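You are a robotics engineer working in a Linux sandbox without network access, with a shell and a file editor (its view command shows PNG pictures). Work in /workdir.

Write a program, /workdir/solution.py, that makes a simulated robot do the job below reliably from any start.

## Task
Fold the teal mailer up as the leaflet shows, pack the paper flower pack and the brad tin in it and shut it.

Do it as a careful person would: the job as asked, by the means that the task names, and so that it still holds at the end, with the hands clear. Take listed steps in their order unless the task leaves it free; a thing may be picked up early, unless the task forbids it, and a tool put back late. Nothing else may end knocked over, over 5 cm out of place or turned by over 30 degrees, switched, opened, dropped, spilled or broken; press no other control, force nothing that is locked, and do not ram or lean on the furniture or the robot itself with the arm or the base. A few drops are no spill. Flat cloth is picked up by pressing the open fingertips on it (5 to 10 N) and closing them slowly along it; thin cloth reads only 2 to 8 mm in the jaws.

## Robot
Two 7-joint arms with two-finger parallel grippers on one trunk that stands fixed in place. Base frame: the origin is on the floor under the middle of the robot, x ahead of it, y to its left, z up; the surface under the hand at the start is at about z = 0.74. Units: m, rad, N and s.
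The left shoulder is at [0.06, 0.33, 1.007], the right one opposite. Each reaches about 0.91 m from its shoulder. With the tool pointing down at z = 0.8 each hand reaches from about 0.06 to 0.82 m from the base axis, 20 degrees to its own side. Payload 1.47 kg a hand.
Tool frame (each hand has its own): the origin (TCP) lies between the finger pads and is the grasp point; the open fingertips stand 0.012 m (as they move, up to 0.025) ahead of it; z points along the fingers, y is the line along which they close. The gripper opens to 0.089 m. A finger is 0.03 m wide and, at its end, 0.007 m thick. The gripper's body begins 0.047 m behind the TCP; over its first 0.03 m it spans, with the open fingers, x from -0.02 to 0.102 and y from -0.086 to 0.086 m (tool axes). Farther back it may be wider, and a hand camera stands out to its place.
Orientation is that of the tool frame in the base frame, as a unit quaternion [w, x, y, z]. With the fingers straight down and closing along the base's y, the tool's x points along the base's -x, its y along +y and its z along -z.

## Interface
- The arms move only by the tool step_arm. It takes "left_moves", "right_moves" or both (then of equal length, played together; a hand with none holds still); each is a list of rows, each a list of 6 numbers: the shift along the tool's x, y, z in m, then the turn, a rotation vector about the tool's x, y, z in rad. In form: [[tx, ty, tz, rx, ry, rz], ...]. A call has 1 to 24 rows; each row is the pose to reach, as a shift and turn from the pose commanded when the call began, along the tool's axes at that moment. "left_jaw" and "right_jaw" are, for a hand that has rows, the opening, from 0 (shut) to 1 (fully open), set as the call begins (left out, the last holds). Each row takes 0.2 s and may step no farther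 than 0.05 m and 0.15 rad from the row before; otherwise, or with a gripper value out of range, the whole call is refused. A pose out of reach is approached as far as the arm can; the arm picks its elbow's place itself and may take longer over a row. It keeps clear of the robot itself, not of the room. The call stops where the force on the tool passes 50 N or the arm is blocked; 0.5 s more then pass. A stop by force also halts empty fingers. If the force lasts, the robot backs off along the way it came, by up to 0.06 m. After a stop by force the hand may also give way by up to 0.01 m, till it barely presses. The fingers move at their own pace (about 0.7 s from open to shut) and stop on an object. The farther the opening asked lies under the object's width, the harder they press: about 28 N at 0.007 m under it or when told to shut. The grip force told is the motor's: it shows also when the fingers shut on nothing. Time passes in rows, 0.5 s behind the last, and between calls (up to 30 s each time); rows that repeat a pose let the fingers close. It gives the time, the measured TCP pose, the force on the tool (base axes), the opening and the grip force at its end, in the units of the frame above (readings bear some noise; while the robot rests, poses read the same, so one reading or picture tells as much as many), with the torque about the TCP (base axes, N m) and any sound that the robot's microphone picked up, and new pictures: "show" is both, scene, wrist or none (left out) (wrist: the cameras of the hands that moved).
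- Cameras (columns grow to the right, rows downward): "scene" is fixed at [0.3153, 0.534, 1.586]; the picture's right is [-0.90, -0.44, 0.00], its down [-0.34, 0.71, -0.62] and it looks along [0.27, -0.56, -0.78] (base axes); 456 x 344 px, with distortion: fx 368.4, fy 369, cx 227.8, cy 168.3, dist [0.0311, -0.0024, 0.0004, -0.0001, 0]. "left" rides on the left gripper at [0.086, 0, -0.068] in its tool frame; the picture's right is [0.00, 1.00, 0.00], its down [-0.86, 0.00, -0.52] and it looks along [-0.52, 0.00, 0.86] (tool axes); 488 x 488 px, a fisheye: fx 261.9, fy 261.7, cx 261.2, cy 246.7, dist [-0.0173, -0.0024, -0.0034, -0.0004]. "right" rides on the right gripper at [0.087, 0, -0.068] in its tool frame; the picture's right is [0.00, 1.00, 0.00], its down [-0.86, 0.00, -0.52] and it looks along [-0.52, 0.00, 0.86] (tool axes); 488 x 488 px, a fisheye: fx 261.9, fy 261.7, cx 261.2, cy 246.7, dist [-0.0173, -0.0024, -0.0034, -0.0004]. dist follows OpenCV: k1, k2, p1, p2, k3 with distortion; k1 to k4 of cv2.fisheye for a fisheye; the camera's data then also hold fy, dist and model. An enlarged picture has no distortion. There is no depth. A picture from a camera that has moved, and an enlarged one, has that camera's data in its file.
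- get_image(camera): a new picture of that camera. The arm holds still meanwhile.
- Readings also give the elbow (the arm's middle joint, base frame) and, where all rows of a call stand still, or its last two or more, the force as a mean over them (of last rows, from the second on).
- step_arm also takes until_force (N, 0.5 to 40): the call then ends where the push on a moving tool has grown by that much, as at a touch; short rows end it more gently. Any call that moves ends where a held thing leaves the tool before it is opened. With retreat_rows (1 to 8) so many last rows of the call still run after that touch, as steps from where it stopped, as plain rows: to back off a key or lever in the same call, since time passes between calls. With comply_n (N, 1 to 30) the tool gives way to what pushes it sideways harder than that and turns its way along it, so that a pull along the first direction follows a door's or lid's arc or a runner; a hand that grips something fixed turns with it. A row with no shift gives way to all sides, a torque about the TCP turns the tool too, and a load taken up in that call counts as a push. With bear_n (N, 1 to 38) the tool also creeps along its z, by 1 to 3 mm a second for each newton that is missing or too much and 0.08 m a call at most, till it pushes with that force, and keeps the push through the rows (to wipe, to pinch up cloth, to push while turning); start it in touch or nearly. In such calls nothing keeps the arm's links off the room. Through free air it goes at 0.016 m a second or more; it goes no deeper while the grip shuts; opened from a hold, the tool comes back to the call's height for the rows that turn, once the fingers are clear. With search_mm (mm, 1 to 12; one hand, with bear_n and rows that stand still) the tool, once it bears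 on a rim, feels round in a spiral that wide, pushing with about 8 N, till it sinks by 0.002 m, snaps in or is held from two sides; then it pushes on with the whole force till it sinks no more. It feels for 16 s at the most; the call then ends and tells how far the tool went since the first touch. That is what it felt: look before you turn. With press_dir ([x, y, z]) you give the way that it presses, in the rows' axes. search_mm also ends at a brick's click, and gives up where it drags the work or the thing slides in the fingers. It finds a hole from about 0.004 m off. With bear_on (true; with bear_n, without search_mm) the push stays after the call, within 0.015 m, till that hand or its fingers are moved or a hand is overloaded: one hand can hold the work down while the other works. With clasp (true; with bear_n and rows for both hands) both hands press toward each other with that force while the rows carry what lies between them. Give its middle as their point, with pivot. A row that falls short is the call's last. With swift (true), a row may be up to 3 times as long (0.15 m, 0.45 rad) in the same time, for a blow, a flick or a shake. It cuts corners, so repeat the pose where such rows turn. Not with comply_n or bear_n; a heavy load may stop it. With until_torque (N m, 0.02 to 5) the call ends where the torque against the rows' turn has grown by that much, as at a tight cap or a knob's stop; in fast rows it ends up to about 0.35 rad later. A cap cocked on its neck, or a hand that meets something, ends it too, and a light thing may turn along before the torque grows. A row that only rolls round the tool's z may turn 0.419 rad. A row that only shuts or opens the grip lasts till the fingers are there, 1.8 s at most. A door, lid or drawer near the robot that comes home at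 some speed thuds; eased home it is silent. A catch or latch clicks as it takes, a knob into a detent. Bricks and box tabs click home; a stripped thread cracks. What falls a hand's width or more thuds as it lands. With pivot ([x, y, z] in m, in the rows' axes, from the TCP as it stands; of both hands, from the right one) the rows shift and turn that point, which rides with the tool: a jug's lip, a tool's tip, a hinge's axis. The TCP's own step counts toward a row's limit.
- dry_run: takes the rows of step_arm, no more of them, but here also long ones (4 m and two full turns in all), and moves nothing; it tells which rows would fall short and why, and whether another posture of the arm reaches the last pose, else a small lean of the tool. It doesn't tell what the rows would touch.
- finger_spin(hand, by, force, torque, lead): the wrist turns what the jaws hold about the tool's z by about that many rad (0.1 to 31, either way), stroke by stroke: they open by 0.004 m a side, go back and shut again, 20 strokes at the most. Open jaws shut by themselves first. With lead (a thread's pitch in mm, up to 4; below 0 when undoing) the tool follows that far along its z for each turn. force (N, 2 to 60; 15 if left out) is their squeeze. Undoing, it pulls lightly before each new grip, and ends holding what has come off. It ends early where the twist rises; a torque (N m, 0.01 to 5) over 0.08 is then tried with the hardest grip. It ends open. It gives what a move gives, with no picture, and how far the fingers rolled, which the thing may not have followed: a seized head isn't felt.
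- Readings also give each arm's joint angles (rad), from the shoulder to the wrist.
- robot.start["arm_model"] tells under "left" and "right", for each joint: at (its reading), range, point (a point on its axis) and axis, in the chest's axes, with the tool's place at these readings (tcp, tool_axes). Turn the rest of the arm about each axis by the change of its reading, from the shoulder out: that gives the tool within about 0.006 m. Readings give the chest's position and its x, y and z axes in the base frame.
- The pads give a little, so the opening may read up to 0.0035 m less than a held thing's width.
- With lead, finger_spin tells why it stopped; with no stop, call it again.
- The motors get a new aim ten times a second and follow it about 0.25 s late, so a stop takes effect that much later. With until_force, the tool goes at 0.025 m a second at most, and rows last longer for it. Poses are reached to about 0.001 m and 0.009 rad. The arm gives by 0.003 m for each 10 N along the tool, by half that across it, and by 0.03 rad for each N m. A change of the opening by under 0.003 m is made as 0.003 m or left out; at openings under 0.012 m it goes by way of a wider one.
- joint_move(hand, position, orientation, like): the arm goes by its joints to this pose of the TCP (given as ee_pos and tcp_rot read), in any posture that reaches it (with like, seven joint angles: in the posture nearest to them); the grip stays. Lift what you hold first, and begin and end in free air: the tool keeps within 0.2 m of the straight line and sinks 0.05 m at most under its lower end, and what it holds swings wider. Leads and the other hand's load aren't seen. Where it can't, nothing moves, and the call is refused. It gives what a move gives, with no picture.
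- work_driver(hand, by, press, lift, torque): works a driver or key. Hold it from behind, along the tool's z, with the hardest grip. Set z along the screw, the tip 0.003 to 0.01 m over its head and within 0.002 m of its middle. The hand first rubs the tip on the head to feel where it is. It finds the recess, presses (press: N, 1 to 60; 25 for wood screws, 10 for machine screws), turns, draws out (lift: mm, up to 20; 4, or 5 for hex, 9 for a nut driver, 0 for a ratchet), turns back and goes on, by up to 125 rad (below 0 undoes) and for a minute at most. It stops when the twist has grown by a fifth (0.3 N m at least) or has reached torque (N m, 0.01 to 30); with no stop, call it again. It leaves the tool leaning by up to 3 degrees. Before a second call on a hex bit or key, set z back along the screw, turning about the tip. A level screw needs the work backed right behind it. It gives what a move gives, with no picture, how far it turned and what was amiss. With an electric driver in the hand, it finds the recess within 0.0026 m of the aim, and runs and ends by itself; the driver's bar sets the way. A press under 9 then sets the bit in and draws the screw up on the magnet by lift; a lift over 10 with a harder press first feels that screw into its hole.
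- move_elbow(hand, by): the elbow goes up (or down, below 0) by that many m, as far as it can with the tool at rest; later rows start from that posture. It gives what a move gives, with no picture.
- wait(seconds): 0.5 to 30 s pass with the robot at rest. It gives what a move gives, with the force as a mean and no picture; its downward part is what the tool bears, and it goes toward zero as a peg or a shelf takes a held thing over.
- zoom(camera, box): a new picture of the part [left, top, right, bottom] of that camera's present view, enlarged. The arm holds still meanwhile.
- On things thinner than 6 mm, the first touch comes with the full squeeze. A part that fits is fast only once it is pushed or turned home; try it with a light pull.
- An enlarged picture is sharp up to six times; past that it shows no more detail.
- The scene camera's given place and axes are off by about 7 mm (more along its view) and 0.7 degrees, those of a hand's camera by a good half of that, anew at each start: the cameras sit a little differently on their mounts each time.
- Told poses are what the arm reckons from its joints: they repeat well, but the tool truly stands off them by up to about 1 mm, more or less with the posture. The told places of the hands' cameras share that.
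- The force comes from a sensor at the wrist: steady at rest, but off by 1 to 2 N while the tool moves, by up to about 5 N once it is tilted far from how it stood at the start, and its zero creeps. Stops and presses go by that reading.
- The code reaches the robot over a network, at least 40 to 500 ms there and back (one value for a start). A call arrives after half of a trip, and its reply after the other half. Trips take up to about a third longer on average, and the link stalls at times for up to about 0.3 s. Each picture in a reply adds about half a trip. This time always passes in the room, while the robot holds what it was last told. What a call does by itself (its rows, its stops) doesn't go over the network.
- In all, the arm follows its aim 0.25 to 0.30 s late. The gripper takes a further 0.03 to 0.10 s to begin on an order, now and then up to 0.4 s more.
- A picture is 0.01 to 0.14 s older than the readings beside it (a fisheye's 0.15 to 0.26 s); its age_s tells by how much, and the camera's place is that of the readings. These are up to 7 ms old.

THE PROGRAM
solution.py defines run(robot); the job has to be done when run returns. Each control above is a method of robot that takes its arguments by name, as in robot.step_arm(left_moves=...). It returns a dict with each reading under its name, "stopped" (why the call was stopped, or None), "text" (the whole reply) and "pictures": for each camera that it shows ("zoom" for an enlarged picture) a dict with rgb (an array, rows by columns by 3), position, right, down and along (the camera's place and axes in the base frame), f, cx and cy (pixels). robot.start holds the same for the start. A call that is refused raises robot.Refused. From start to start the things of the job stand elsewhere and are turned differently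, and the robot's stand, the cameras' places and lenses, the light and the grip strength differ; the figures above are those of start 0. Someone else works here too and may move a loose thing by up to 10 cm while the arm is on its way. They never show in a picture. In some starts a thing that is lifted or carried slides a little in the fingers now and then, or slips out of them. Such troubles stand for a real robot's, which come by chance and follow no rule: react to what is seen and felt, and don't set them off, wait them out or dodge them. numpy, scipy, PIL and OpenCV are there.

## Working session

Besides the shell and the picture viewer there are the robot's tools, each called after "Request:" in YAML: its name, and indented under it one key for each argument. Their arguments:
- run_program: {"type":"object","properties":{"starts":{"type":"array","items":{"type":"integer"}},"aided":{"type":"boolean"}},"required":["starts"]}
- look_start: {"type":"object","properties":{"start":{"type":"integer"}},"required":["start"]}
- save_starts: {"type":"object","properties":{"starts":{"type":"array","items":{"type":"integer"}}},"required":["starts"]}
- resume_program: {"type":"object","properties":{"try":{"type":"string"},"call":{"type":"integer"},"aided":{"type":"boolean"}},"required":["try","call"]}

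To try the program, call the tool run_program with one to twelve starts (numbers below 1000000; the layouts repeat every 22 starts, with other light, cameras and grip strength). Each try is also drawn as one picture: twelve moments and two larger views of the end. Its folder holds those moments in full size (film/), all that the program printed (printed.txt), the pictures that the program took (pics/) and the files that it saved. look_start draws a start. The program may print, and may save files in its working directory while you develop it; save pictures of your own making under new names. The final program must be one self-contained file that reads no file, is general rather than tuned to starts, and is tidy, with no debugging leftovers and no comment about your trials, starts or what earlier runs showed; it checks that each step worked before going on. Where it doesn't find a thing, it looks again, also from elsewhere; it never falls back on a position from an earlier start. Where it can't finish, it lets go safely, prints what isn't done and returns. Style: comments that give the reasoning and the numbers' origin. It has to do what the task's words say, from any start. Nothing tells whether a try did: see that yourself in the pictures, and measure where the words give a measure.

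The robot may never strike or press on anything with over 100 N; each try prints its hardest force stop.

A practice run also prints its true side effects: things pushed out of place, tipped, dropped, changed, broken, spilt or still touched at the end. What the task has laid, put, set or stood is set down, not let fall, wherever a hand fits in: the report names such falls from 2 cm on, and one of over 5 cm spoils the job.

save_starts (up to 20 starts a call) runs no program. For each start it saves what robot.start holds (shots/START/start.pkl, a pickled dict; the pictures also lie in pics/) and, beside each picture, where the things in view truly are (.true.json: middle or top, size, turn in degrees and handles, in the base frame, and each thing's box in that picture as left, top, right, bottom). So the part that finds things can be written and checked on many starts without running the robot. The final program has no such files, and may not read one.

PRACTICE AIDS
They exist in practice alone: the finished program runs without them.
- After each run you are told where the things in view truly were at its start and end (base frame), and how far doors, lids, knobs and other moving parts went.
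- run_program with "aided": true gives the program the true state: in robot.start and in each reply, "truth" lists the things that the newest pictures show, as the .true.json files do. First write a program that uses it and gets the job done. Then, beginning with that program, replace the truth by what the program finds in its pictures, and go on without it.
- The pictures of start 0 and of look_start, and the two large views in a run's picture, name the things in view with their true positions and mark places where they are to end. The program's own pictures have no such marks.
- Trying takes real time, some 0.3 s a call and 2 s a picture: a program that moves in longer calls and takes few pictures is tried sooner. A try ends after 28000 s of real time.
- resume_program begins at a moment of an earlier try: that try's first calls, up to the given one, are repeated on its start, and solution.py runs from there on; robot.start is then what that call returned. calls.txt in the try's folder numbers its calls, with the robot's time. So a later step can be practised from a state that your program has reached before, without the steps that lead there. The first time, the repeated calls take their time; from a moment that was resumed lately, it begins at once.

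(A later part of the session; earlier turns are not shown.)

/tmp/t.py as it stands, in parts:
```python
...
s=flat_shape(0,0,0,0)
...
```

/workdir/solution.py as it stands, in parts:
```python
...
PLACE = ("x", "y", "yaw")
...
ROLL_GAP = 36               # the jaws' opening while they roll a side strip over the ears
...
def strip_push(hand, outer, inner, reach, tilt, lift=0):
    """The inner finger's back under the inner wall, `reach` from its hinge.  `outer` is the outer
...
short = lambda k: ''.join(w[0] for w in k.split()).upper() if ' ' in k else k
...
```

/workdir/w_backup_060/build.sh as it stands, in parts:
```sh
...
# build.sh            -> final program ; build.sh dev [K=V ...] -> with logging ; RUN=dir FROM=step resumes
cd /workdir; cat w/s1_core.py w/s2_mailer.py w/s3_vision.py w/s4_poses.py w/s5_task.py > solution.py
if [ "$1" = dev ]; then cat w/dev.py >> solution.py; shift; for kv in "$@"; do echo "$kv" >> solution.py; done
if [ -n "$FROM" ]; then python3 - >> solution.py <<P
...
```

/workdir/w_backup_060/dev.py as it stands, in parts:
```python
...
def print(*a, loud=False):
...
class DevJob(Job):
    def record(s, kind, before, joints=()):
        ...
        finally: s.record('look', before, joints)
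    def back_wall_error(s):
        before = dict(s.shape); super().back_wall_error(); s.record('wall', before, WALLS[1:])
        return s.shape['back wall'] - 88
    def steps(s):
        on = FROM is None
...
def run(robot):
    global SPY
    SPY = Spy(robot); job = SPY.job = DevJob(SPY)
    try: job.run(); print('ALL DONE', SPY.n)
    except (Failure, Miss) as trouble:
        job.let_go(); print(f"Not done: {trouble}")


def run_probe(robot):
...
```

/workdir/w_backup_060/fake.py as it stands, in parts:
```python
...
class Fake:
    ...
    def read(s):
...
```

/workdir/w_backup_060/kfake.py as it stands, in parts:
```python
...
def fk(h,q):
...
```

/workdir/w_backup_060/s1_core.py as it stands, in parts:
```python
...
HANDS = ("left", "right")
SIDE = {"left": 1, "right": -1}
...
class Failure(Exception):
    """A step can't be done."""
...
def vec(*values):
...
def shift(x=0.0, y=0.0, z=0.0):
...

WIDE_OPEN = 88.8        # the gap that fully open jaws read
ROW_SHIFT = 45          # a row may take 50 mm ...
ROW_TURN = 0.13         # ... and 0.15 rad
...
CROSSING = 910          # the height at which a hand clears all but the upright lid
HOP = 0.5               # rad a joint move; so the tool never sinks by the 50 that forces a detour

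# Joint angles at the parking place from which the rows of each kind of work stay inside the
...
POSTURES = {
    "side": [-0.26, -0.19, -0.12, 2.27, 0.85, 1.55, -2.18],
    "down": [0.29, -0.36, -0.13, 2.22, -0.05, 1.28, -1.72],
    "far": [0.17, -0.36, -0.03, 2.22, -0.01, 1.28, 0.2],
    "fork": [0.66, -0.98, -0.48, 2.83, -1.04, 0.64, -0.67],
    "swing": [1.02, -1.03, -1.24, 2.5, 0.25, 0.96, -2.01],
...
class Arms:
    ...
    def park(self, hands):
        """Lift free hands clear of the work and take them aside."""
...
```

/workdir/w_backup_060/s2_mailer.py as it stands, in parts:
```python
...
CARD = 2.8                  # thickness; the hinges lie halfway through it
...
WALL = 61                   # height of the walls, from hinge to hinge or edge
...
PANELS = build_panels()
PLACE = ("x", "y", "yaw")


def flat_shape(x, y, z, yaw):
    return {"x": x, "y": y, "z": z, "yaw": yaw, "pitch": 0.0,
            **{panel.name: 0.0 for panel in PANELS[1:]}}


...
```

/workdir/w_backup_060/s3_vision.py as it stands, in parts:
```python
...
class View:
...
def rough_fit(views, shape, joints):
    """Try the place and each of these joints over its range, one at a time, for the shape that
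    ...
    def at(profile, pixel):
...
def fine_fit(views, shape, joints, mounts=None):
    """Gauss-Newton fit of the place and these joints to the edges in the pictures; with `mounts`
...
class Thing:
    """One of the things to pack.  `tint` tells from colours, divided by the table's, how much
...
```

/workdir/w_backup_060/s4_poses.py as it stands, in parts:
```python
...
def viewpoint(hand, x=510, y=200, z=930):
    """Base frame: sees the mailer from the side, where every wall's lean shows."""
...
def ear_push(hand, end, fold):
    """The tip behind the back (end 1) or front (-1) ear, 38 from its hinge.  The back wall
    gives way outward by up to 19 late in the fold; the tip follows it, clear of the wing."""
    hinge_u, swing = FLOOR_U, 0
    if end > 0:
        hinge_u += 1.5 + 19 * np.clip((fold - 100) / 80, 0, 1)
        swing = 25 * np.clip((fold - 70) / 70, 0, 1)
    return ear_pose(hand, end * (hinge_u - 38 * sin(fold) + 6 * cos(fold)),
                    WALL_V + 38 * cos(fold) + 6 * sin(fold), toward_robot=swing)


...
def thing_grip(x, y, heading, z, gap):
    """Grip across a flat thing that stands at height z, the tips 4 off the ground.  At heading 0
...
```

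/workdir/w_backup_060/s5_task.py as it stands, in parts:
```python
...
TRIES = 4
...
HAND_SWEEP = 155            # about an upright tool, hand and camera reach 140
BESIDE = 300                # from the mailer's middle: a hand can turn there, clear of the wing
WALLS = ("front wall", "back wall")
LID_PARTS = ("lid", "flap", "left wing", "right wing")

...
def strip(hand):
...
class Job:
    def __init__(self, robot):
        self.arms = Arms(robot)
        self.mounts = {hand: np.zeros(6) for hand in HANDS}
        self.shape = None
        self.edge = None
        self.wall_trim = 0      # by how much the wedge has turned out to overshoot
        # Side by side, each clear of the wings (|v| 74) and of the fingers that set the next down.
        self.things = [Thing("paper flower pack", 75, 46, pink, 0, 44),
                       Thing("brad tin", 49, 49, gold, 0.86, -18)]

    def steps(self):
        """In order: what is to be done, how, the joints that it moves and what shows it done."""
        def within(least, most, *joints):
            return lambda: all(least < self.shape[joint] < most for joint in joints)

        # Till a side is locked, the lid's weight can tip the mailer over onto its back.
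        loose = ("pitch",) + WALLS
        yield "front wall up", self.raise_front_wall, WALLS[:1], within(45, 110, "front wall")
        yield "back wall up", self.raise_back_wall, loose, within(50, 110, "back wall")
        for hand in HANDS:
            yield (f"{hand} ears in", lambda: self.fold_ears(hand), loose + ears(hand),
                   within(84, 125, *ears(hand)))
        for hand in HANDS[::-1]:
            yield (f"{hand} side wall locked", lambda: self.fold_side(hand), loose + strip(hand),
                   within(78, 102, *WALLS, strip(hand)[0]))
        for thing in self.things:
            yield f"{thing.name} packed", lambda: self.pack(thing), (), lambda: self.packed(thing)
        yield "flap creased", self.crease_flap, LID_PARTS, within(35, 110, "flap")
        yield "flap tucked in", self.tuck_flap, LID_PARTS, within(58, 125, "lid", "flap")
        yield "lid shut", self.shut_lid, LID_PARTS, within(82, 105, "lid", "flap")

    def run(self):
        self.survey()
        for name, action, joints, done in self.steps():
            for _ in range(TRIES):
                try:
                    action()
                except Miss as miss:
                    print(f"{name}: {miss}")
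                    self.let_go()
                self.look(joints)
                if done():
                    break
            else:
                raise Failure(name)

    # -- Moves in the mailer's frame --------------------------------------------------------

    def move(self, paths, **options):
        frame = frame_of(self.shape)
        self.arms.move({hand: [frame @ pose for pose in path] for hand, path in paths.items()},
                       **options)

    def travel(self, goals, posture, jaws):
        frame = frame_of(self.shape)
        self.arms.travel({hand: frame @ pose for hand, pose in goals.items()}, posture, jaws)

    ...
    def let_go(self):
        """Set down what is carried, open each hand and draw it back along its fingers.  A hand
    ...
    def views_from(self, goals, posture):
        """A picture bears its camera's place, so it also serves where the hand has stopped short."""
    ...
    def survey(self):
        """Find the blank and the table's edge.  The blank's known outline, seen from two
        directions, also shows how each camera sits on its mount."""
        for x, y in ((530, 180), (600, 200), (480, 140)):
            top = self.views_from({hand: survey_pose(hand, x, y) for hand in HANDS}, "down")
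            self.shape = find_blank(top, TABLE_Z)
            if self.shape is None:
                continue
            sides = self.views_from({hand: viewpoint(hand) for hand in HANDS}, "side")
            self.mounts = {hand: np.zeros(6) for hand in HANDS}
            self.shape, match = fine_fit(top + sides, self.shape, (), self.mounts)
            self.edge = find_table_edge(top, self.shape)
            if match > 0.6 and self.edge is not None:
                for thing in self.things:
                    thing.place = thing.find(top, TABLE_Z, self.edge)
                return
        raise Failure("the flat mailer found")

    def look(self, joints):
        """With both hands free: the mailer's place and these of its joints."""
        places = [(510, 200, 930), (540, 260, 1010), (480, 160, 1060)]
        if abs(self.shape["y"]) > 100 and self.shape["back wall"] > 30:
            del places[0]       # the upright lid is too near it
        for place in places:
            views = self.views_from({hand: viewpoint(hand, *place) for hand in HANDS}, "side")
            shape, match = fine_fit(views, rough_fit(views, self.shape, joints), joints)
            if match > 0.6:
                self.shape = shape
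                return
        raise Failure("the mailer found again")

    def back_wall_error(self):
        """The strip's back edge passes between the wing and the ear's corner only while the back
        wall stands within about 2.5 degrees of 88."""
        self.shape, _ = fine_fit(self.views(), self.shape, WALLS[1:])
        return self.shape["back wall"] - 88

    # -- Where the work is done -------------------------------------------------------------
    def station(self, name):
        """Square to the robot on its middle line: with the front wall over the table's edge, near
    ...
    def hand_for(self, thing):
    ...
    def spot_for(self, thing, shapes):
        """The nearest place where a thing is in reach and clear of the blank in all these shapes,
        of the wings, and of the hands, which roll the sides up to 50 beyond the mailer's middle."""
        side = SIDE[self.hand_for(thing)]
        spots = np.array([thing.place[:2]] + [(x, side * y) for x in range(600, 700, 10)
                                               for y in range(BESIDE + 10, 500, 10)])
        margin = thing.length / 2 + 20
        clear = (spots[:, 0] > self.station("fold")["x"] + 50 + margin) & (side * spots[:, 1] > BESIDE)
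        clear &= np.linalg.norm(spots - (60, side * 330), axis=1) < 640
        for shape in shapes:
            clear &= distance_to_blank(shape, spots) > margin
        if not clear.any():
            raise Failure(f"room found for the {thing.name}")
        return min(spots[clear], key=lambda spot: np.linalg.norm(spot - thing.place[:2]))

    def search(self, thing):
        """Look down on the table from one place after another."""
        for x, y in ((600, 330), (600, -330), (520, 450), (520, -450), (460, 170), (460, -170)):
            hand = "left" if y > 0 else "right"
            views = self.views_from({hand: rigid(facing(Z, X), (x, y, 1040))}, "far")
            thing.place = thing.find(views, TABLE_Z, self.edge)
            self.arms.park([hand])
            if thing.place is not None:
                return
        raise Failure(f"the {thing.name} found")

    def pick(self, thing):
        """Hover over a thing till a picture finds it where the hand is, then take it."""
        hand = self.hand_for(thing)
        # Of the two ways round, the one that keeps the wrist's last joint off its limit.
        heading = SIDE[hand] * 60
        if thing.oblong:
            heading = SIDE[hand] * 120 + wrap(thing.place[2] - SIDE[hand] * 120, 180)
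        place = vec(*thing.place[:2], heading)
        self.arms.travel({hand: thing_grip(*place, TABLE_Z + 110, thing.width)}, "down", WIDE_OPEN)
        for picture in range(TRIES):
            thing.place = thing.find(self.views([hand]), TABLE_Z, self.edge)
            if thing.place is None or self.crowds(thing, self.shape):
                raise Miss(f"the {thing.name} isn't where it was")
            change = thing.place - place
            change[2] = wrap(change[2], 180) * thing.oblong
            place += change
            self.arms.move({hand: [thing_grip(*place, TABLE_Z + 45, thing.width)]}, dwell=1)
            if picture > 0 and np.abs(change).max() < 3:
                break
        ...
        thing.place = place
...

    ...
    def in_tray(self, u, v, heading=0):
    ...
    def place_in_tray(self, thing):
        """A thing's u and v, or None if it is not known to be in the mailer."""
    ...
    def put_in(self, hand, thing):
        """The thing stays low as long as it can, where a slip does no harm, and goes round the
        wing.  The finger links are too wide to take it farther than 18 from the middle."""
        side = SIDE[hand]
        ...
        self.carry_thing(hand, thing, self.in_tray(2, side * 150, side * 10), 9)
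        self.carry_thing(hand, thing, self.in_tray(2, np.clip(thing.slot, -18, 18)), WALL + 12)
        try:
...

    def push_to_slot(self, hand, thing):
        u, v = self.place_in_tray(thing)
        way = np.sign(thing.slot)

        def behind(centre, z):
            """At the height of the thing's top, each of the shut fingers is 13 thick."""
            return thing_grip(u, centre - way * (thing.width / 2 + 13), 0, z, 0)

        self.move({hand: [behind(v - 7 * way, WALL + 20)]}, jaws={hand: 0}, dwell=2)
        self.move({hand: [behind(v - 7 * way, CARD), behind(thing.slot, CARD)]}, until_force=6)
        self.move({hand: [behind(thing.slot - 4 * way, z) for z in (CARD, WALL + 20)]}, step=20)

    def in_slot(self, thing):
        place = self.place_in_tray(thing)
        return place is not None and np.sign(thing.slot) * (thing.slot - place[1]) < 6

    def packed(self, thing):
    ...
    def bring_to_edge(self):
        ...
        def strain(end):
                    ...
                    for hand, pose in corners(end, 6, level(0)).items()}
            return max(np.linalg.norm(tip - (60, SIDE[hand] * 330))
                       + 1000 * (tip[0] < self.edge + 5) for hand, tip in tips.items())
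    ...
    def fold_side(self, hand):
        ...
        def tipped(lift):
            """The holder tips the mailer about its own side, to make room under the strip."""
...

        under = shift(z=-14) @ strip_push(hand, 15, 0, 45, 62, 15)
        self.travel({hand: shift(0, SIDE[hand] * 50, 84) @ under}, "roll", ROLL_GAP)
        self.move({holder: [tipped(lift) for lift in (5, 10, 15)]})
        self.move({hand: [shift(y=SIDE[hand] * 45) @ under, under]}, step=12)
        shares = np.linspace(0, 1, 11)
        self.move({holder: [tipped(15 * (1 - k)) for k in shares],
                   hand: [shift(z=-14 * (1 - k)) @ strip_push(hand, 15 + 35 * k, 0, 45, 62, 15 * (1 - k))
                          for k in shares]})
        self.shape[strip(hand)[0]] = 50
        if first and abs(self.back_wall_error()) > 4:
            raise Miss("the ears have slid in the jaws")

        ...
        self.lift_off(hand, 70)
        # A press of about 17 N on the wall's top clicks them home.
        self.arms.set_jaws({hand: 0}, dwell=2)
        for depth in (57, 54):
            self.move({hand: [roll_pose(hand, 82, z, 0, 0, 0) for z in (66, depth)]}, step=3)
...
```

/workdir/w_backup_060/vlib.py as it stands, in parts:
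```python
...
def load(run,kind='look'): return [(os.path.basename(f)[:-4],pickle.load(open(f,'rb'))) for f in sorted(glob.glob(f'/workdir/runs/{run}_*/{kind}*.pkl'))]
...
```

```bash
cd /workdir; python3 - <<'E'
import re
p='w/s5_task.py'; s=open(p).read()
def rep(a,b,n=1):
    global s
    assert s.count(a)==n,(a,s.count(a)); s=s.replace(a,b)

# 1 wall-top press
rep('''        # A press of about 17 N on the wall's top clicks them home.
''','''        # The wall's top stands at 64 and gives; sent to 53, the tip presses it level with 17 N,
        # which clicks the tabs home.
''')
rep("for depth in (57, 54):","for depth in (53.5, 52):")

# 2 glance at the back wall
rep('''    def back_wall_error(self):
        """The strip's back edge passes between the wing and the ear's corner only while the back
        wall stands within about 2.5 degrees of 88."""
        self.shape, _ = fine_fit(self.views(), self.shape, WALLS[1:])
        return self.shape["back wall"] - 88
''','''    def back_wall_error(self, joints=WALLS):
        """The strip's back edge passes between the wing and the ear's corner only while the back
        wall stands within about 2.5 degrees of 88.  Hands at work see too little of the mailer
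        to tell its place better than the grip on it does, so only that angle is taken."""
        views = self.views()
        rough = rough_fit(views, self.shape, joints)
        shape, _ = fine_fit(views, {**self.shape, **{name: rough[name] for name in joints}}, joints)
        return shape["back wall"] - 88
''')
rep('''        self.shape[strip(hand)[0]] = 50
        if first and abs(self.back_wall_error()) > 4:
''','''        self.shape.update(zip(strip(hand), (44, 7, 6)))     # each of its hinges yields a little
        if first and abs(self.back_wall_error(WALLS + strip(hand)[:1])) > 4:
''')

# 3 tuck test
rep('''        yield "flap tucked in", self.tuck_flap, LID_PARTS, within(58, 125, "lid", "flap")
''','''        # Outside the front wall, the flap would spring back to about 60.
        yield ("flap tucked in", self.tuck_flap, LID_PARTS,
               lambda: self.shape["lid"] > 58 and self.shape["flap"] > 90)
''')

# 5 look
rep('''        for place in places:
            views = self.views_from({hand: viewpoint(hand, *place) for hand in HANDS}, "side")
            shape, match = fine_fit(views, rough_fit(views, self.shape, joints), joints)
            if match > 0.6:
                self.shape = shape
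                return
        raise Failure("the mailer found again")
''','''        fits = []
        for place in places:
            views = self.views_from({hand: viewpoint(hand, *place) for hand in HANDS}, "side")
            for free in (joints, JOINTS):
                shape, match = fine_fit(views, rough_fit(views, self.shape, free), free)
                if match > 0.8:         # a true fit explains 0.85 of the outline or more
                    self.shape = shape
                    return
                fits.append((match, shape))
        match, self.shape = max(fits, key=lambda fit: fit[0])
        if match < 0.6:
            raise Failure("the mailer found again")
''')
rep('''        """With both hands free: the mailer's place and these of its joints."""''',
    '''        """With both hands free: the mailer's place and these of its joints.  Where they don't
        explain the pictures, all joints are fitted, and then the hands look from elsewhere."""''')
open(p,'w').write(s)

p='w/s2_mailer.py'; s=open(p).read()
rep('''PLACE = ("x", "y", "yaw")
''','''PLACE = ("x", "y", "yaw")
JOINTS = ("pitch",) + tuple(panel.name for panel in PANELS[1:])
''')
rep('''    return {"x": x, "y": y, "z": z, "yaw": yaw, "pitch": 0.0,
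            **{panel.name: 0.0 for panel in PANELS[1:]}}
''','''    return {"x": x, "y": y, "z": z, "yaw": yaw, **dict.fromkeys(JOINTS, 0.0)}
''')
open(p,'w').write(s)
E
cat w/t_match.py; cat w/vlib.py
```

```text
from vlib import *
import collections
from multiprocessing import Pool
def one(f):
    L=pickle.load(open(f,'rb'))
    if L['kind']=='look':
        V=views(L)[-2:]; s,m=fine_fit(V,L['after'],L['joints']); return ('look',L['joints'][-1:] or ('locked' if L['after']['left outer wall']>50 else 'flat',),m,f[-23:])
    if L['kind']=='survey':
        s,m=fine_fit(views(L),L['after'],()); return ('survey',(),m,f[-23:])
    T=L['T']; V=views(L)[-2:]; b=dict(L['before']); second=b['right outer wall']>30
    if second: b.update({'right outer wall':44,'right wall top':7,'right inner wall':6})
    s,m=fine_fit(V,b,WALLS+(strip('right') if second else ())); t=L['true']
    return ('wall',second,m,f"{f[-23:]} dx={s['x']-t['x']:+.1f} dy={s['y']-t['y']:+.1f} dyaw={s['yaw']-t['yaw']:+.1f} BW={T['back wall']['now']}{s['back wall']-T['back wall']['now']:+.1f} FW={T['front wall']['now']}{s['front wall']-T['front wall']['now']:+.1f}")
if __name__=='__main__':
    F=sorted(glob.glob('/workdir/runs/058_*/look*.pkl')+glob.glob('/workdir/runs/060_*/look*.pkl'))
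    R=Pool(4).map(one,F); D=collections.defaultdict(list)
    for k,j,m,f in R: D[k,j].append((round(m,2),f))
    for k,v in D.items():
        print(k,len(v),'median',np.median([x[0] for x in v]),sorted(v)[:2] if k[0]!='wall' else '')
        if k==('wall',True):
            for x in v: print('   ',*x)
import sys,pickle,glob,os
exec(''.join(open(f'/workdir/w/{f}.py').read() for f in ('s1_core','s2_mailer','s3_vision','s4_poses','s5_task')))
np.set_printoptions(precision=1,suppress=True,linewidth=200)
def load(run,kind='look'): return [(os.path.basename(f)[:-4],pickle.load(open(f,'rb'))) for f in sorted(glob.glob(f'/workdir/runs/{run}_*/{kind}*.pkl'))]
def views(L,mounts=None): return [View(h,p,(mounts or L['mounts'])[h]) for h,p in L['pics']]
def true_mounts(Ls,skip=()):
    m={h:np.array(v) for h,v in Ls[0]['mounts'].items()}
    for h in HANDS:
        V=[(v,L['true']) for L in Ls for v in views(L,m) if v.hand==h]
        for reach in (6,4,3,3):
            for v,_ in V: v.remount(m[h])
            M=[match_edges(v,s,reach) for v,s in V]; P=[outline_points(s) for _,s in V]
            def mis(x):
                o=[]
                for (v,s),(i,n,p,_),pts in zip(V,M,P): v.remount(x); o.append((v.project(pts[i])*n).sum(1)-p)
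                return np.concatenate(o)
            e=mis(m[h]); J=np.array([(mis(m[h]+.01*d)-e)/.01 for d in np.eye(6)]+[-np.ones(len(e))]).T; c=np.zeros(7)
            for t in (2,1,.7):
                w=1/(1+((e+J@c)/t)**2)**2; c=-np.linalg.solve(J.T*w@J+1e-3*np.eye(7),J.T*w@e)
            m[h]=m[h]+c[:6]
        print(h,np.round(m[h],2).tolist(),'edge bias px',round(c[6],2),'rms',round(np.sqrt((w*(e+J@c)**2).sum()/w.sum()),2),'survey',np.round(Ls[0]['mounts'][h],2).tolist())
    return m
```

```bash
cd /workdir; python3 - <<'E'
p='w/s5_task.py'; s=open(p).read()
def rep(a,b,n=1):
    global s
    assert s.count(a)==n,(a,s.count(a)); s=s.replace(a,b)

rep('''BESIDE = 300                # from the mailer's middle: a hand can turn there, clear of the wing
''','''BESIDE = 300                # from the mailer's middle: a hand can turn there, clear of the wing
DROP = 18                   # farther from the middle, the finger links would meet a side wall
''')
rep('''Thing("brad tin", 49, 49, gold, 0.86, -18)]''','''Thing("brad tin", 49, 49, gold, 0.86, -DROP)]''')
rep('''        wing.  The finger links are too wide to take it farther than 18 from the middle."""''','''        wing."""''')
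rep('''self.in_tray(2, np.clip(thing.slot, -18, 18))''','''self.in_tray(2, min(thing.slot, DROP))''')
rep('''        u, v = self.place_in_tray(thing)
        way = np.sign(thing.slot)

        def behind(centre, z):
            """At the height of the thing's top, each of the shut fingers is 13 thick."""
            return thing_grip(u, centre - way * (thing.width / 2 + 13), 0, z, 0)

        self.move({hand: [behind(v - 7 * way, WALL + 20)]}, jaws={hand: 0}, dwell=2)
        self.move({hand: [behind(v - 7 * way, CARD), behind(thing.slot, CARD)]}, until_force=6)
        self.move({hand: [behind(thing.slot - 4 * way, z) for z in (CARD, WALL + 20)]}, step=20)

    def in_slot(self, thing):
        place = self.place_in_tray(thing)
        return place is not None and np.sign(thing.slot) * (thing.slot - place[1]) < 6
''','''        """Shut fingers push the first thing on to the left, to make room for the second."""
        u, v = self.place_in_tray(thing)

        def behind(centre, z):
            """At the height of the thing's top, each of the shut fingers is 13 thick."""
            return thing_grip(u, centre - thing.width / 2 - 13, 0, z, 0)

        self.move({hand: [behind(v - 7, WALL + 20)]}, jaws={hand: 0}, dwell=2)
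        self.move({hand: [behind(v - 7, CARD), behind(thing.slot, CARD)]}, until_force=6)
        self.move({hand: [behind(thing.slot - 4, z) for z in (CARD, WALL + 20)]}, step=20)

    def in_slot(self, thing):
        """In the mailer and, if it is to be pushed aside there, far enough."""
        place = self.place_in_tray(thing)
        return place is not None and (thing.slot <= DROP or place[1] > thing.slot - 6)
''')

rep('''        self.wall_trim = 0      # by how much the wedge has turned out to overshoot
''','''        self.wall_trim = 0      # by how much the wedge has turned out to overshoot
        self.finished = []
''')
rep('''                if done():
                    break
            else:
                raise Failure(name)
''','''                if done():
                    self.finished.append(name)
                    break
            else:
                raise Failure(f"{TRIES} tries at '{name}' didn't work")

    def give_up(self, reason):
        self.let_go()
        try:
            self.arms.park(HANDS)
        except Miss as miss:
            print(f"parking: {miss}")
        left = [name for name, *_ in self.steps() if name not in self.finished]
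        print(f"Stopped, because {reason}.  Not done: {', '.join(left)}.")
''')
rep('''raise Failure("the flat mailer found")''','''raise Failure("the flat mailer is nowhere to be seen")''')
rep('''raise Failure("the mailer found again")''','''raise Failure("the mailer can't be made out any more")''')
rep('''raise Failure(f"room found for the {thing.name}")''','''raise Failure(f"there is no room to set the {thing.name} aside")''')
rep('''raise Failure(f"the {thing.name} found")''','''raise Failure(f"the {thing.name} is nowhere to be seen")''')
rep('''        job.let_go()
        print(f"Not done: {trouble}, and what comes after it.")
''','''        job.give_up(trouble)
''')
open(p,'w').write(s)

p='w/dev.py'; s=open(p).read()
rep('''    def back_wall_error(s):
        before = dict(s.shape); super().back_wall_error(); s.record('wall', before, WALLS[1:])
        return s.shape['back wall'] - 88
''','''    def back_wall_error(s, *a):
        before = dict(s.shape); e = super().back_wall_error(*a); s.shape['back wall'] = 88 + e
        s.record('wall', before, WALLS[1:]); s.shape = before
        return e
''')
rep('''    except (Failure, Miss) as trouble:
        job.let_go(); print(f"Not done: {trouble}")
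''','''    except (Failure, Miss) as trouble:
        job.steps = lambda: Job.steps(job); job.give_up(trouble)
''')
open(p,'w').write(s)
E
cat w/kfake.py | head -70; awk 'length>100{print FILENAME": "FNR": "length}' w/s[1-5]*.py
```

```text
"kinematic stand-in for the real program; records per-posture segments"
import sys,pickle,json,glob,inspect
SRC=''.join(open(f'/workdir/w/{f}.py').read() for f in ('s1_core','s2_mailer','s3_vision','s4_poses','s5_task'))
exec(compile(SRC,'prog','exec'))
np.set_printoptions(precision=2,suppress=True,linewidth=200)
MM=pickle.load(open('/workdir/shots/0/start.pkl','rb'))['arm_model']
MD={h:dict(p=np.array(m['point']),a=unit(np.array(m['axis'])),at=np.array(m['at']),tcp=np.array(m['tcp']),ax=np.array(m['tool_axes']).T) for h,m in MM.items()}
RG=np.array(MM['left']['range'])
def fk(h,q):
    m=MD[h]; R=np.eye(3); t=vec(0,0,1.007); P=np.empty((7,3)); A=np.empty((7,3))
    for i in range(7):
        p=m['p'][i]; a=m['a'][i]; P[i]=R@p+t; A[i]=R@a
        Q=cv2.Rodrigues(a*(q[i]-m['at'][i]))[0]; t=P[i]-R@(Q@p); R=R@Q
    return R@m['tcp']+t,R@m['ax'],P,A
def ik(h,T,q,it=40):
    q=np.array(q,float); p=T[:3,3]/1000; R=T[:3,:3]
    for k in range(it):
        x,Rt,P,A=fk(h,q); e=np.concatenate([p-x,0.3*cv2.Rodrigues(R@Rt.T)[0].ravel()]); n=np.linalg.norm(e)
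        if n<4e-4: break
        d=x-P; J=np.vstack([A[:,1]*d[:,2]-A[:,2]*d[:,1],A[:,2]*d[:,0]-A[:,0]*d[:,2],A[:,0]*d[:,1]-A[:,1]*d[:,0],0.3*A.T])
        dq=J.T@np.linalg.solve(J@J.T+1e-4*np.eye(6),e); q=q+dq*min(1,0.3/np.abs(dq).max())
    return q,n
def truth(n):
    T={}
    for f in glob.glob(f'/workdir/shots/{n}/pics/*.true.json'):
        j=json.load(open(f)); j=j['things'] if isinstance(j,dict) else j
        for t in j: T[t['name']]=t
    return T
EDGE=[379,435,383,431,436,328,433,385,337,438,334,339,435,386,434,437,436,388,384,433,339,341]
class Fake:
    class Refused(Exception): pass
    def __init__(s,n):
        s.st=pickle.load(open(f'/workdir/shots/{n}/start.pkl','rb')); s.n=0; s.t=0; s.g={h:.0888 for h in HANDS}
        a=Arms.__new__(Arms); a.reading=s.st; s.cmd={h:a.tcp(h) for h in HANDS}
        s.seg={h:dict(hand=h,name='start',like=s.st[h+'_joint angles'],poses=[s.cmd[h]],where=[''],t=[0]) for h in HANDS}; s.segs=list(s.seg.values())
        s.start=s.read()
    def read(s,stopped=None):
        r=dict(stopped=stopped,text='')
        for h in HANDS:
            x,y,z,w=Rotation.from_matrix(s.cmd[h][:3,:3]).as_quat()
            r.update({h+'_joint angles':[0]*7,h+'_ee_pos':s.cmd[h][:3,3]/1000,h+'_tcp_rot':[w,x,y,z],h+'_wrist_force':[0,0,0],h+'_finger_gap':s.g[h]})
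        return r
    def where(s):
        f=sys._getframe(); o=[]
        while f:
            if f.f_code.co_filename=='prog': o.append(f.f_code.co_name)
            f=f.f_back
        return '>'.join(x for x in o[::-1] if x not in('run','<lambda>','move','_call'))
    def step_arm(s,**k):
        s.n+=1; stop=None; w=s.where()
        for h in HANDS:
            rows=k.get(h+'_moves')
            if rows is None: continue
            assert 1<=len(rows)<=24
            if 'touch' in w: rows=rows[:-3] or rows; stop='touch'
            if h+'_jaw' in k: assert 0<=k[h+'_jaw']<=1; s.g[h]=k[h+'_jaw']*.0888
            T0=s.cmd[h]
            for i,r in enumerate(rows):
                T=moved(T0,1000*vec(*r[:3]),r[3:]); d,a=difference(s.cmd[h],T)
                assert np.linalg.norm(d)<=50 and np.linalg.norm(a)<=.15,'row too long'
                s.cmd[h]=T; g=s.seg[h]; d,a=difference(g['poses'][-1],T)
                if np.linalg.norm(d)>15 or np.linalg.norm(a)>.06: g['poses'].append(T); g['where'].append(w); g['t'].append(s.t+.2*i)
            n=len(rows)
        s.t+=n*.2+.8; return s.read(stop)
    def posture(s,hand,like):
        s.n+=2; x,R=fk(hand,like)[:2]; T=rigid(R,1000*x); s.cmd[hand]=T
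        s.t+=5; g=dict(hand=hand,name=[k for k,v in POSTURES.items() if np.allclose(v,like)][0],like=like,poses=[T],where=[s.where()],t=[s.t],prev=s.seg[hand]); s.seg[hand]=g; s.segs.append(g)
        return s.read()
def _cp(a,hand,goal): a.reading=a.robot.posture(hand,goal); a.aim[hand]=a.tcp(hand)
Arms._change_posture=_cp
w/s3_vision.py: 183: 101
w/s5_task.py: 147: 101
w/s5_task.py: 216: 101
w/s5_task.py: 236: 103
w/s5_task.py: 580: 105
```

```bash
cd /workdir; sed -n 183p w/s3_vision.py; sed -n '147p;216p;236p;580p' w/s5_task.py; sed -n 70,120p w/kfake.py; python3 - <<'E'
import sys; sys.argv=['x']
src=open('/workdir/w/kfake.py').read().split('def truth')[0]
exec(src)
for k,q in POSTURES.items(): print(k,fk('left',q)[0],fk('right',q)[0])
E
```

```text
    dip = (np.minimum(at(green, -2.5), at(green, 2.5)) - at(green, 0)) * (at(teal, -3) & at(teal, 3))
        """A picture bears its camera's place, so it also serves where the hand has stopped short."""
        return all(abs(self.shape[name] - place[name]) < limit for name, limit in zip(PLACE, limits))
        clear = (spots[:, 0] > self.station("fold")["x"] + 50 + margin) & (side * spots[:, 1] > BESIDE)
                   hand: [shift(z=-14 * (1 - k)) @ strip_push(hand, 15 + 35 * k, 0, 45, 62, 15 * (1 - k))
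Arms._change_posture=_cp
class FakeJob(Job):
    def survey(s):
        s.arms.travel({h:survey_pose(h,530,180) for h in HANDS},'down',WIDE_OPEN); s.arms.travel({h:viewpoint(h) for h in HANDS},'side',WIDE_OPEN)
        T=truth(s.n); m=T['teal mailer']; s.shape=flat_shape(1000*m['centre'][0],1000*m['centre'][1],740,m['yaw']+90); s.edge=EDGE[s.n]
        for t in s.things:
            c=T[t.name]; t.place=vec(1000*c['centre'][0],1000*c['centre'][1],wrap(c['yaw'],180)); t.find=lambda *a,t=t:t.place.copy()
    def views(s,hands=HANDS): s.pics+=len(hands); return []
    def look(s,j): s.arms.travel({h:viewpoint(h) for h in HANDS},'side',WIDE_OPEN); s.views()
    def back_wall_error(s): s.views(); return 0
    def check_grip(s,*a): pass
    def check_gap(s,*a): pass
    def packed(s,t): t.place=s.in_tray(2,t.slot); return Job.packed(s,t)
    pics=0
    def pack(s,t):
        if MOVED and t is s.things[0]: t.place=vec(*MOVED)
        if MOVED and t is s.things[1]: t.place=vec(MOVED[0],-MOVED[1],0)
        Job.pack(s,t)
import os; MOVED=eval(os.environ.get('MOVED','None'))
def record(n):
    f=Fake(n); j=FakeJob(f); j.n=n
    try: j.run()
    except Failure as e: print(n,'FAILURE',e)
    f.job=j; return f
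def follow(g,like=None):
    h=g['hand']; q=np.array(g['like'] if like is None else like,float); poses=g['poses']
    if like is not None and g['name']!='start':
        i=0
        while i+1<len(poses) and np.linalg.norm(poses[i+1][:3,3]-PARKING[h])<max(12,np.linalg.norm(poses[i][:3,3]-PARKING[h])): i+=1
        x,R=fk(h,q)[:2]; T=rigid(R,1000*x); d,r=difference(T,poses[i]); n=int(max(np.linalg.norm(r)/.1,np.linalg.norm(d)/30))+1
        poses=[moved(T,d*k/n,r*k/n) for k in range(n)]+poses[i:]
    out=[]
    for T in poses:
        q,e=ik(h,T,q,12); out.append(np.r_[q,e])
    return np.array(out)
def spheres(h,q):
    x,R,P,A=fk(h,q); a=A[4]*np.sign(A[4]@(P[4]-P[3]))
    pts=[P[3],P[4]-.3*a,P[4]-.15*a,P[4],P[6]]+[x+R@vec(*p) for p in ((0,0,-.15),(0,0,-.08),(0,.03,0),(0,-.03,0),(.087,0,-.075),(-.04,0,-.11))]
    return np.array(pts),np.array([.07,.055,.05,.055,.05,.05,.05,.03,.03,.03,.03])
def clearance(h,q):
    p,r=spheres(h,q); y=p[:,1]*SIDE[h]
    box=np.linalg.norm(np.maximum(0,np.maximum(vec(.42,-.135,.7)-p,p-vec(.67,.135,.965))),axis=1)
    return dict(box=(box-r).min(),table=(p[:,2]-r).min()-.79,wall=.645-(y+r).max() if h=='right' else 1,mid=(y-r).min()-.02,leaf=.76-(p[:,0]+r).max())
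def path_clear(h,q0,q1):
    C=[clearance(h,q0+(q1-q0)*k) for k in np.linspace(0,1,16)]; return {k:min(c[k] for c in C) for k in C[0]}
def margins(g,Q):
    h=g['hand']; q=Q[:,:7]; el=np.array([fk(h,x)[2][3] for x in q[::3]]); y=el[:,1]*SIDE[h]
    dq=np.abs(np.diff(q,axis=0)).max() if len(q)>1 else 0
    return dict(lo=(q-RG[:,0]).min(),hi=(RG[:,1]-q).min()+(.1 if (RG[:,1]-q).min(0).argmin()==3 else 0),elz=(el[:,2].min()-.92)*5,ely=(y.min()-.08)*4,wall=(.575-y.max())*8 if h=='right' else 1,dq=(.5-dq)*2,err=.6-200*Q[:,7].max())
if __name__=='__main__':
    for n in map(int,sys.argv[1:]):
side [0.43 0.28 1.03] [ 0.43 -0.28  1.03]
down [0.43 0.28 1.03] [ 0.43 -0.28  1.03]
far [0.43 0.28 1.03] [ 0.43 -0.28  1.03]
fork [0.43 0.28 1.03] [ 0.43 -0.28  1.03]
swing [0.43 0.28 1.03] [ 0.43 -0.28  1.03]
vise [0.43 0.28 1.03] [ 0.43 -0.28  1.03]
roll [0.43 0.28 1.03] [ 0.43 -0.28  1.03]
wing [0.43 0.28 1.03] [ 0.43 -0.28  1.03]
flap [0.43 0.28 1.03] [ 0.43 -0.28  1.03]
```

```bash
cd /workdir; python3 - <<'E'
def rep(a,b,n=1):
    global s
    assert s.count(a)==n,(a,s.count(a)); s=s.replace(a,b)
p='w/s3_vision.py'; s=open(p).read()
rep('''    dip = (np.minimum(at(green, -2.5), at(green, 2.5)) - at(green, 0)) * (at(teal, -3) & at(teal, 3))
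''','''    dip = np.minimum(at(green, -2.5), at(green, 2.5)) - at(green, 0)
    dip *= at(teal, -3) & at(teal, 3)
''')
open(p,'w').write(s)
p='w/s1_core.py'; s=open(p).read()
rep('''HOP = 0.5               # rad a joint move; so the tool never sinks by the 50 that forces a detour
''','''HOP = 0.5               # rad; a joint move this short needs no detour
''')
open(p,'w').write(s)
p='w/s5_task.py'; s=open(p).read()
rep('''"""A picture bears its camera's place, so it also serves where the hand has stopped short."""''',
    '''"""A picture bears its camera's place, so it also serves if the hand has stopped short."""''')
rep('''        return all(abs(self.shape[name] - place[name]) < limit for name, limit in zip(PLACE, limits))
''','''        return all(abs(self.shape[name] - place[name]) < most for name, most in zip(PLACE, limits))
''')
rep('''        clear = (spots[:, 0] > self.station("fold")["x"] + 50 + margin) & (side * spots[:, 1] > BESIDE)
        clear &= np.linalg.norm(spots - (60, side * 330), axis=1) < 640
''','''        clear = spots[:, 0] > self.station("fold")["x"] + 50 + margin
        clear &= side * spots[:, 1] > BESIDE
        clear &= np.linalg.norm(spots - SHOULDER[hand], axis=1) < 640
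''')
rep('''        side = SIDE[self.hand_for(thing)]
        spots''','''        hand = self.hand_for(thing)
        side = SIDE[hand]
        spots''')
rep('''np.linalg.norm(tip - (60, SIDE[hand] * 330))''','''np.linalg.norm(tip - SHOULDER[hand])''')
rep('''        under = shift(z=-14) @ strip_push(hand, 15, 0, 45, 62, 15)
        self.travel({hand: shift(0, SIDE[hand] * 50, 84) @ under}, "roll", ROLL_GAP)
        self.move({holder: [tipped(lift) for lift in (5, 10, 15)]})
        self.move({hand: [shift(y=SIDE[hand] * 45) @ under, under]}, step=12)
        shares = np.linspace(0, 1, 11)
        self.move({holder: [tipped(15 * (1 - k)) for k in shares],
                   hand: [shift(z=-14 * (1 - k)) @ strip_push(hand, 15 + 35 * k, 0, 45, 62, 15 * (1 - k))
                          for k in shares]})
''','''        def under(k):
            """From 14 below the tipped strip (k = 0) to holding it at 50, the floor level (1)."""
            return shift(z=14 * (k - 1)) @ strip_push(hand, 15 + 35 * k, 0, 45, 62, 15 * (1 - k))

        shares = np.linspace(0, 1, 11)
        self.travel({hand: shift(0, SIDE[hand] * 50, 84) @ under(0)}, "roll", ROLL_GAP)
        self.move({holder: [tipped(lift) for lift in (5, 10, 15)]})
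        self.move({hand: [shift(y=SIDE[hand] * 45) @ under(0), under(0)]}, step=12)
        self.move({holder: [tipped(15 * (1 - k)) for k in shares],
                   hand: [under(k) for k in shares]})
''')
open(p,'w').write(s)
p='w/s1_core.py'; s=open(p).read()
rep('''WIDE_OPEN = 88.8        # the gap that fully open jaws read
''','''SHOULDER = {hand: vec(60, SIDE[hand] * 330) for hand in HANDS}
WIDE_OPEN = 88.8        # the gap that fully open jaws read
''')
open(p,'w').write(s)
E
awk 'length>100{print FILENAME": "FNR": "length}' w/s[1-5]*.py
w/build.sh; python3 -m pyflakes solution.py 2>&1 | head; python3 w/kfake.py 0 9 14 2>&1 | tail -30
```

```text
python3.13: No module named pyflakes
Traceback (most recent call last):
  File "/workdir/w/kfake.py", line 121, in <module>
    f=record(n); print('start',n,'calls',f.n,'time',round(f.t),'pics',f.job.pics); seen=set()
  File "/workdir/w/kfake.py", line 91, in record
    try: j.run()
         ~~~~~^^
  File "prog", line 958, in run
  File "prog", line 943, in <lambda>
  File "prog", line 1481, in fold_side
TypeError: FakeJob.back_wall_error() takes 1 positional argument but 2 were given
```

```bash
cd /workdir; sed -i 's/def back_wall_error(s): s.views()/def back_wall_error(s,*a): s.views()/' w/kfake.py; python3 w/kfake.py 0 14 2>&1 | tail -20
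cat > w/t_wall3.py <<'E'
from vlib import *
from multiprocessing import Pool
def one(f):
    L=pickle.load(open(f,'rb'))
    if L['kind']!='wall': return
    T=L['T']; V=views(L)[-2:]; b=dict(L['before']); second=b['right outer wall']>30
    if second: b.update({'right outer wall':44,'right wall top':7,'right inner wall':6})
    b.update({'back wall':88,'front wall':88})
    j=Job.__new__(Job); j.shape=b; j.views=lambda: V
    e=j.back_wall_error(WALLS+strip('right')[:1]) if second else j.back_wall_error()
    return f"{f[-23:-4]} {int(second)} true {T['back wall']['now']} err {88+e-T['back wall']['now']:+.1f}"
if __name__=='__main__':
    F=sorted(glob.glob('/workdir/runs/058_*/look*.pkl')+glob.glob('/workdir/runs/060_*/look*.pkl'))
    print(' | '.join(o[6:] for o in Pool(4).map(one,F) if o))
E
cd w; python3 t_wall3.py; cd ..; w/build.sh dev
```

```text
start 0 calls 404 time 894 pics 40
   left down lo 0.05 travel>park [ 0.34 -0.14 -0.21  1.98  0.01  1.56 -3.01]
   right down lo 0.05 travel>park [ 0.34 -0.14 -0.21  1.98  0.01  1.56 -3.01]
   right down lo 0.11 fold_side>square_walls [ 0.44  0.53 -0.07  1.69  0.3   1.18 -2.94]
   right roll lo 0.04 travel>park [ 0.71  0.2  -0.68  1.67 -3.02 -1.32  0.01]
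   JM right roll side leaf 0.01 travel
   left roll lo 0.04 travel>park [ 0.71  0.2  -0.68  1.67 -3.02 -1.32  0.01]
   left down lo 0.1 travel>park [ 0.22 -0.5  -0.06  2.38 -0.06  1.09 -2.95]
   left wing hi 0.14 tuck_flap>leave_wing [ 0.23  0.22  0.72  2.84 -2.2   1.41  2.92]
   right wing hi 0.14 tuck_flap>leave_wing [ 0.23  0.22  0.72  2.84 -2.2   1.41  2.92]
start 14 calls 392 time 877 pics 38
   left down lo 0.05 travel>park [ 0.34 -0.14 -0.21  1.98  0.01  1.56 -3.01]
   right down lo 0.05 travel>park [ 0.34 -0.14 -0.21  1.98  0.01  1.56 -3.01]
   right down lo 0.11 fold_side>square_walls [ 0.42  0.57 -0.07  1.62  0.29  1.2  -2.94]
   right roll lo 0.04 travel>park [ 0.72  0.2  -0.69  1.67 -3.01 -1.32  0.01]
   JM right roll side leaf 0.01 travel
   left roll lo 0.04 travel>park [ 0.72  0.2  -0.69  1.67 -3.01 -1.32  0.01]
   left wing hi 0.13 tuck_flap>leave_wing [ 0.39  0.21  0.52  2.81 -2.23  1.36  2.93]
   right wing hi 0.13 tuck_flap>leave_wing [ 0.39  0.21  0.52  2.81 -2.23  1.36  2.93]
art19/look242 0 true 87.5 err +0.1 | art19/look256 1 true 87.5 err -0.2 | art23/look280 0 true 88.5 err -0.2 | art23/look294 1 true 88.5 err -0.6 | art28/look240 0 true 87.3 err -0.7 | art28/look254 1 true 87.2 err -0.2 | art33/look275 0 true 88.0 err +0.0 | art33/look289 1 true 88.0 err -0.2 | art37/look298 0 true 89.0 err -0.3 | art37/look312 1 true 88.9 err -0.4 | art38/look258 0 true 90.0 err -0.4 | art38/look272 1 true 89.9 err -0.2 | art24/look288 0 true 89.8 err +0.0 | art24/look302 1 true 89.8 err -0.4 | art25/look257 0 true 87.0 err -0.3 | art25/look271 1 true 87.0 err -0.8 | art26/look288 0 true 89.2 err +0.3 | art26/look302 1 true 89.2 err +0.0 | art27/look275 0 true 90.0 err -1.0 | art27/look289 1 true 90.0 err -1.1 | art29/look273 0 true 87.6 err +0.2 | art29/look287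 1 true 87.6 err +0.2 | art30/look277 0 true 88.5 err +0.1 | art30/look291 1 true 88.5 err -1.1 | art32/look274 0 true 88.8 err +0.1 | art32/look288 1 true 88.7 err +0.2
```

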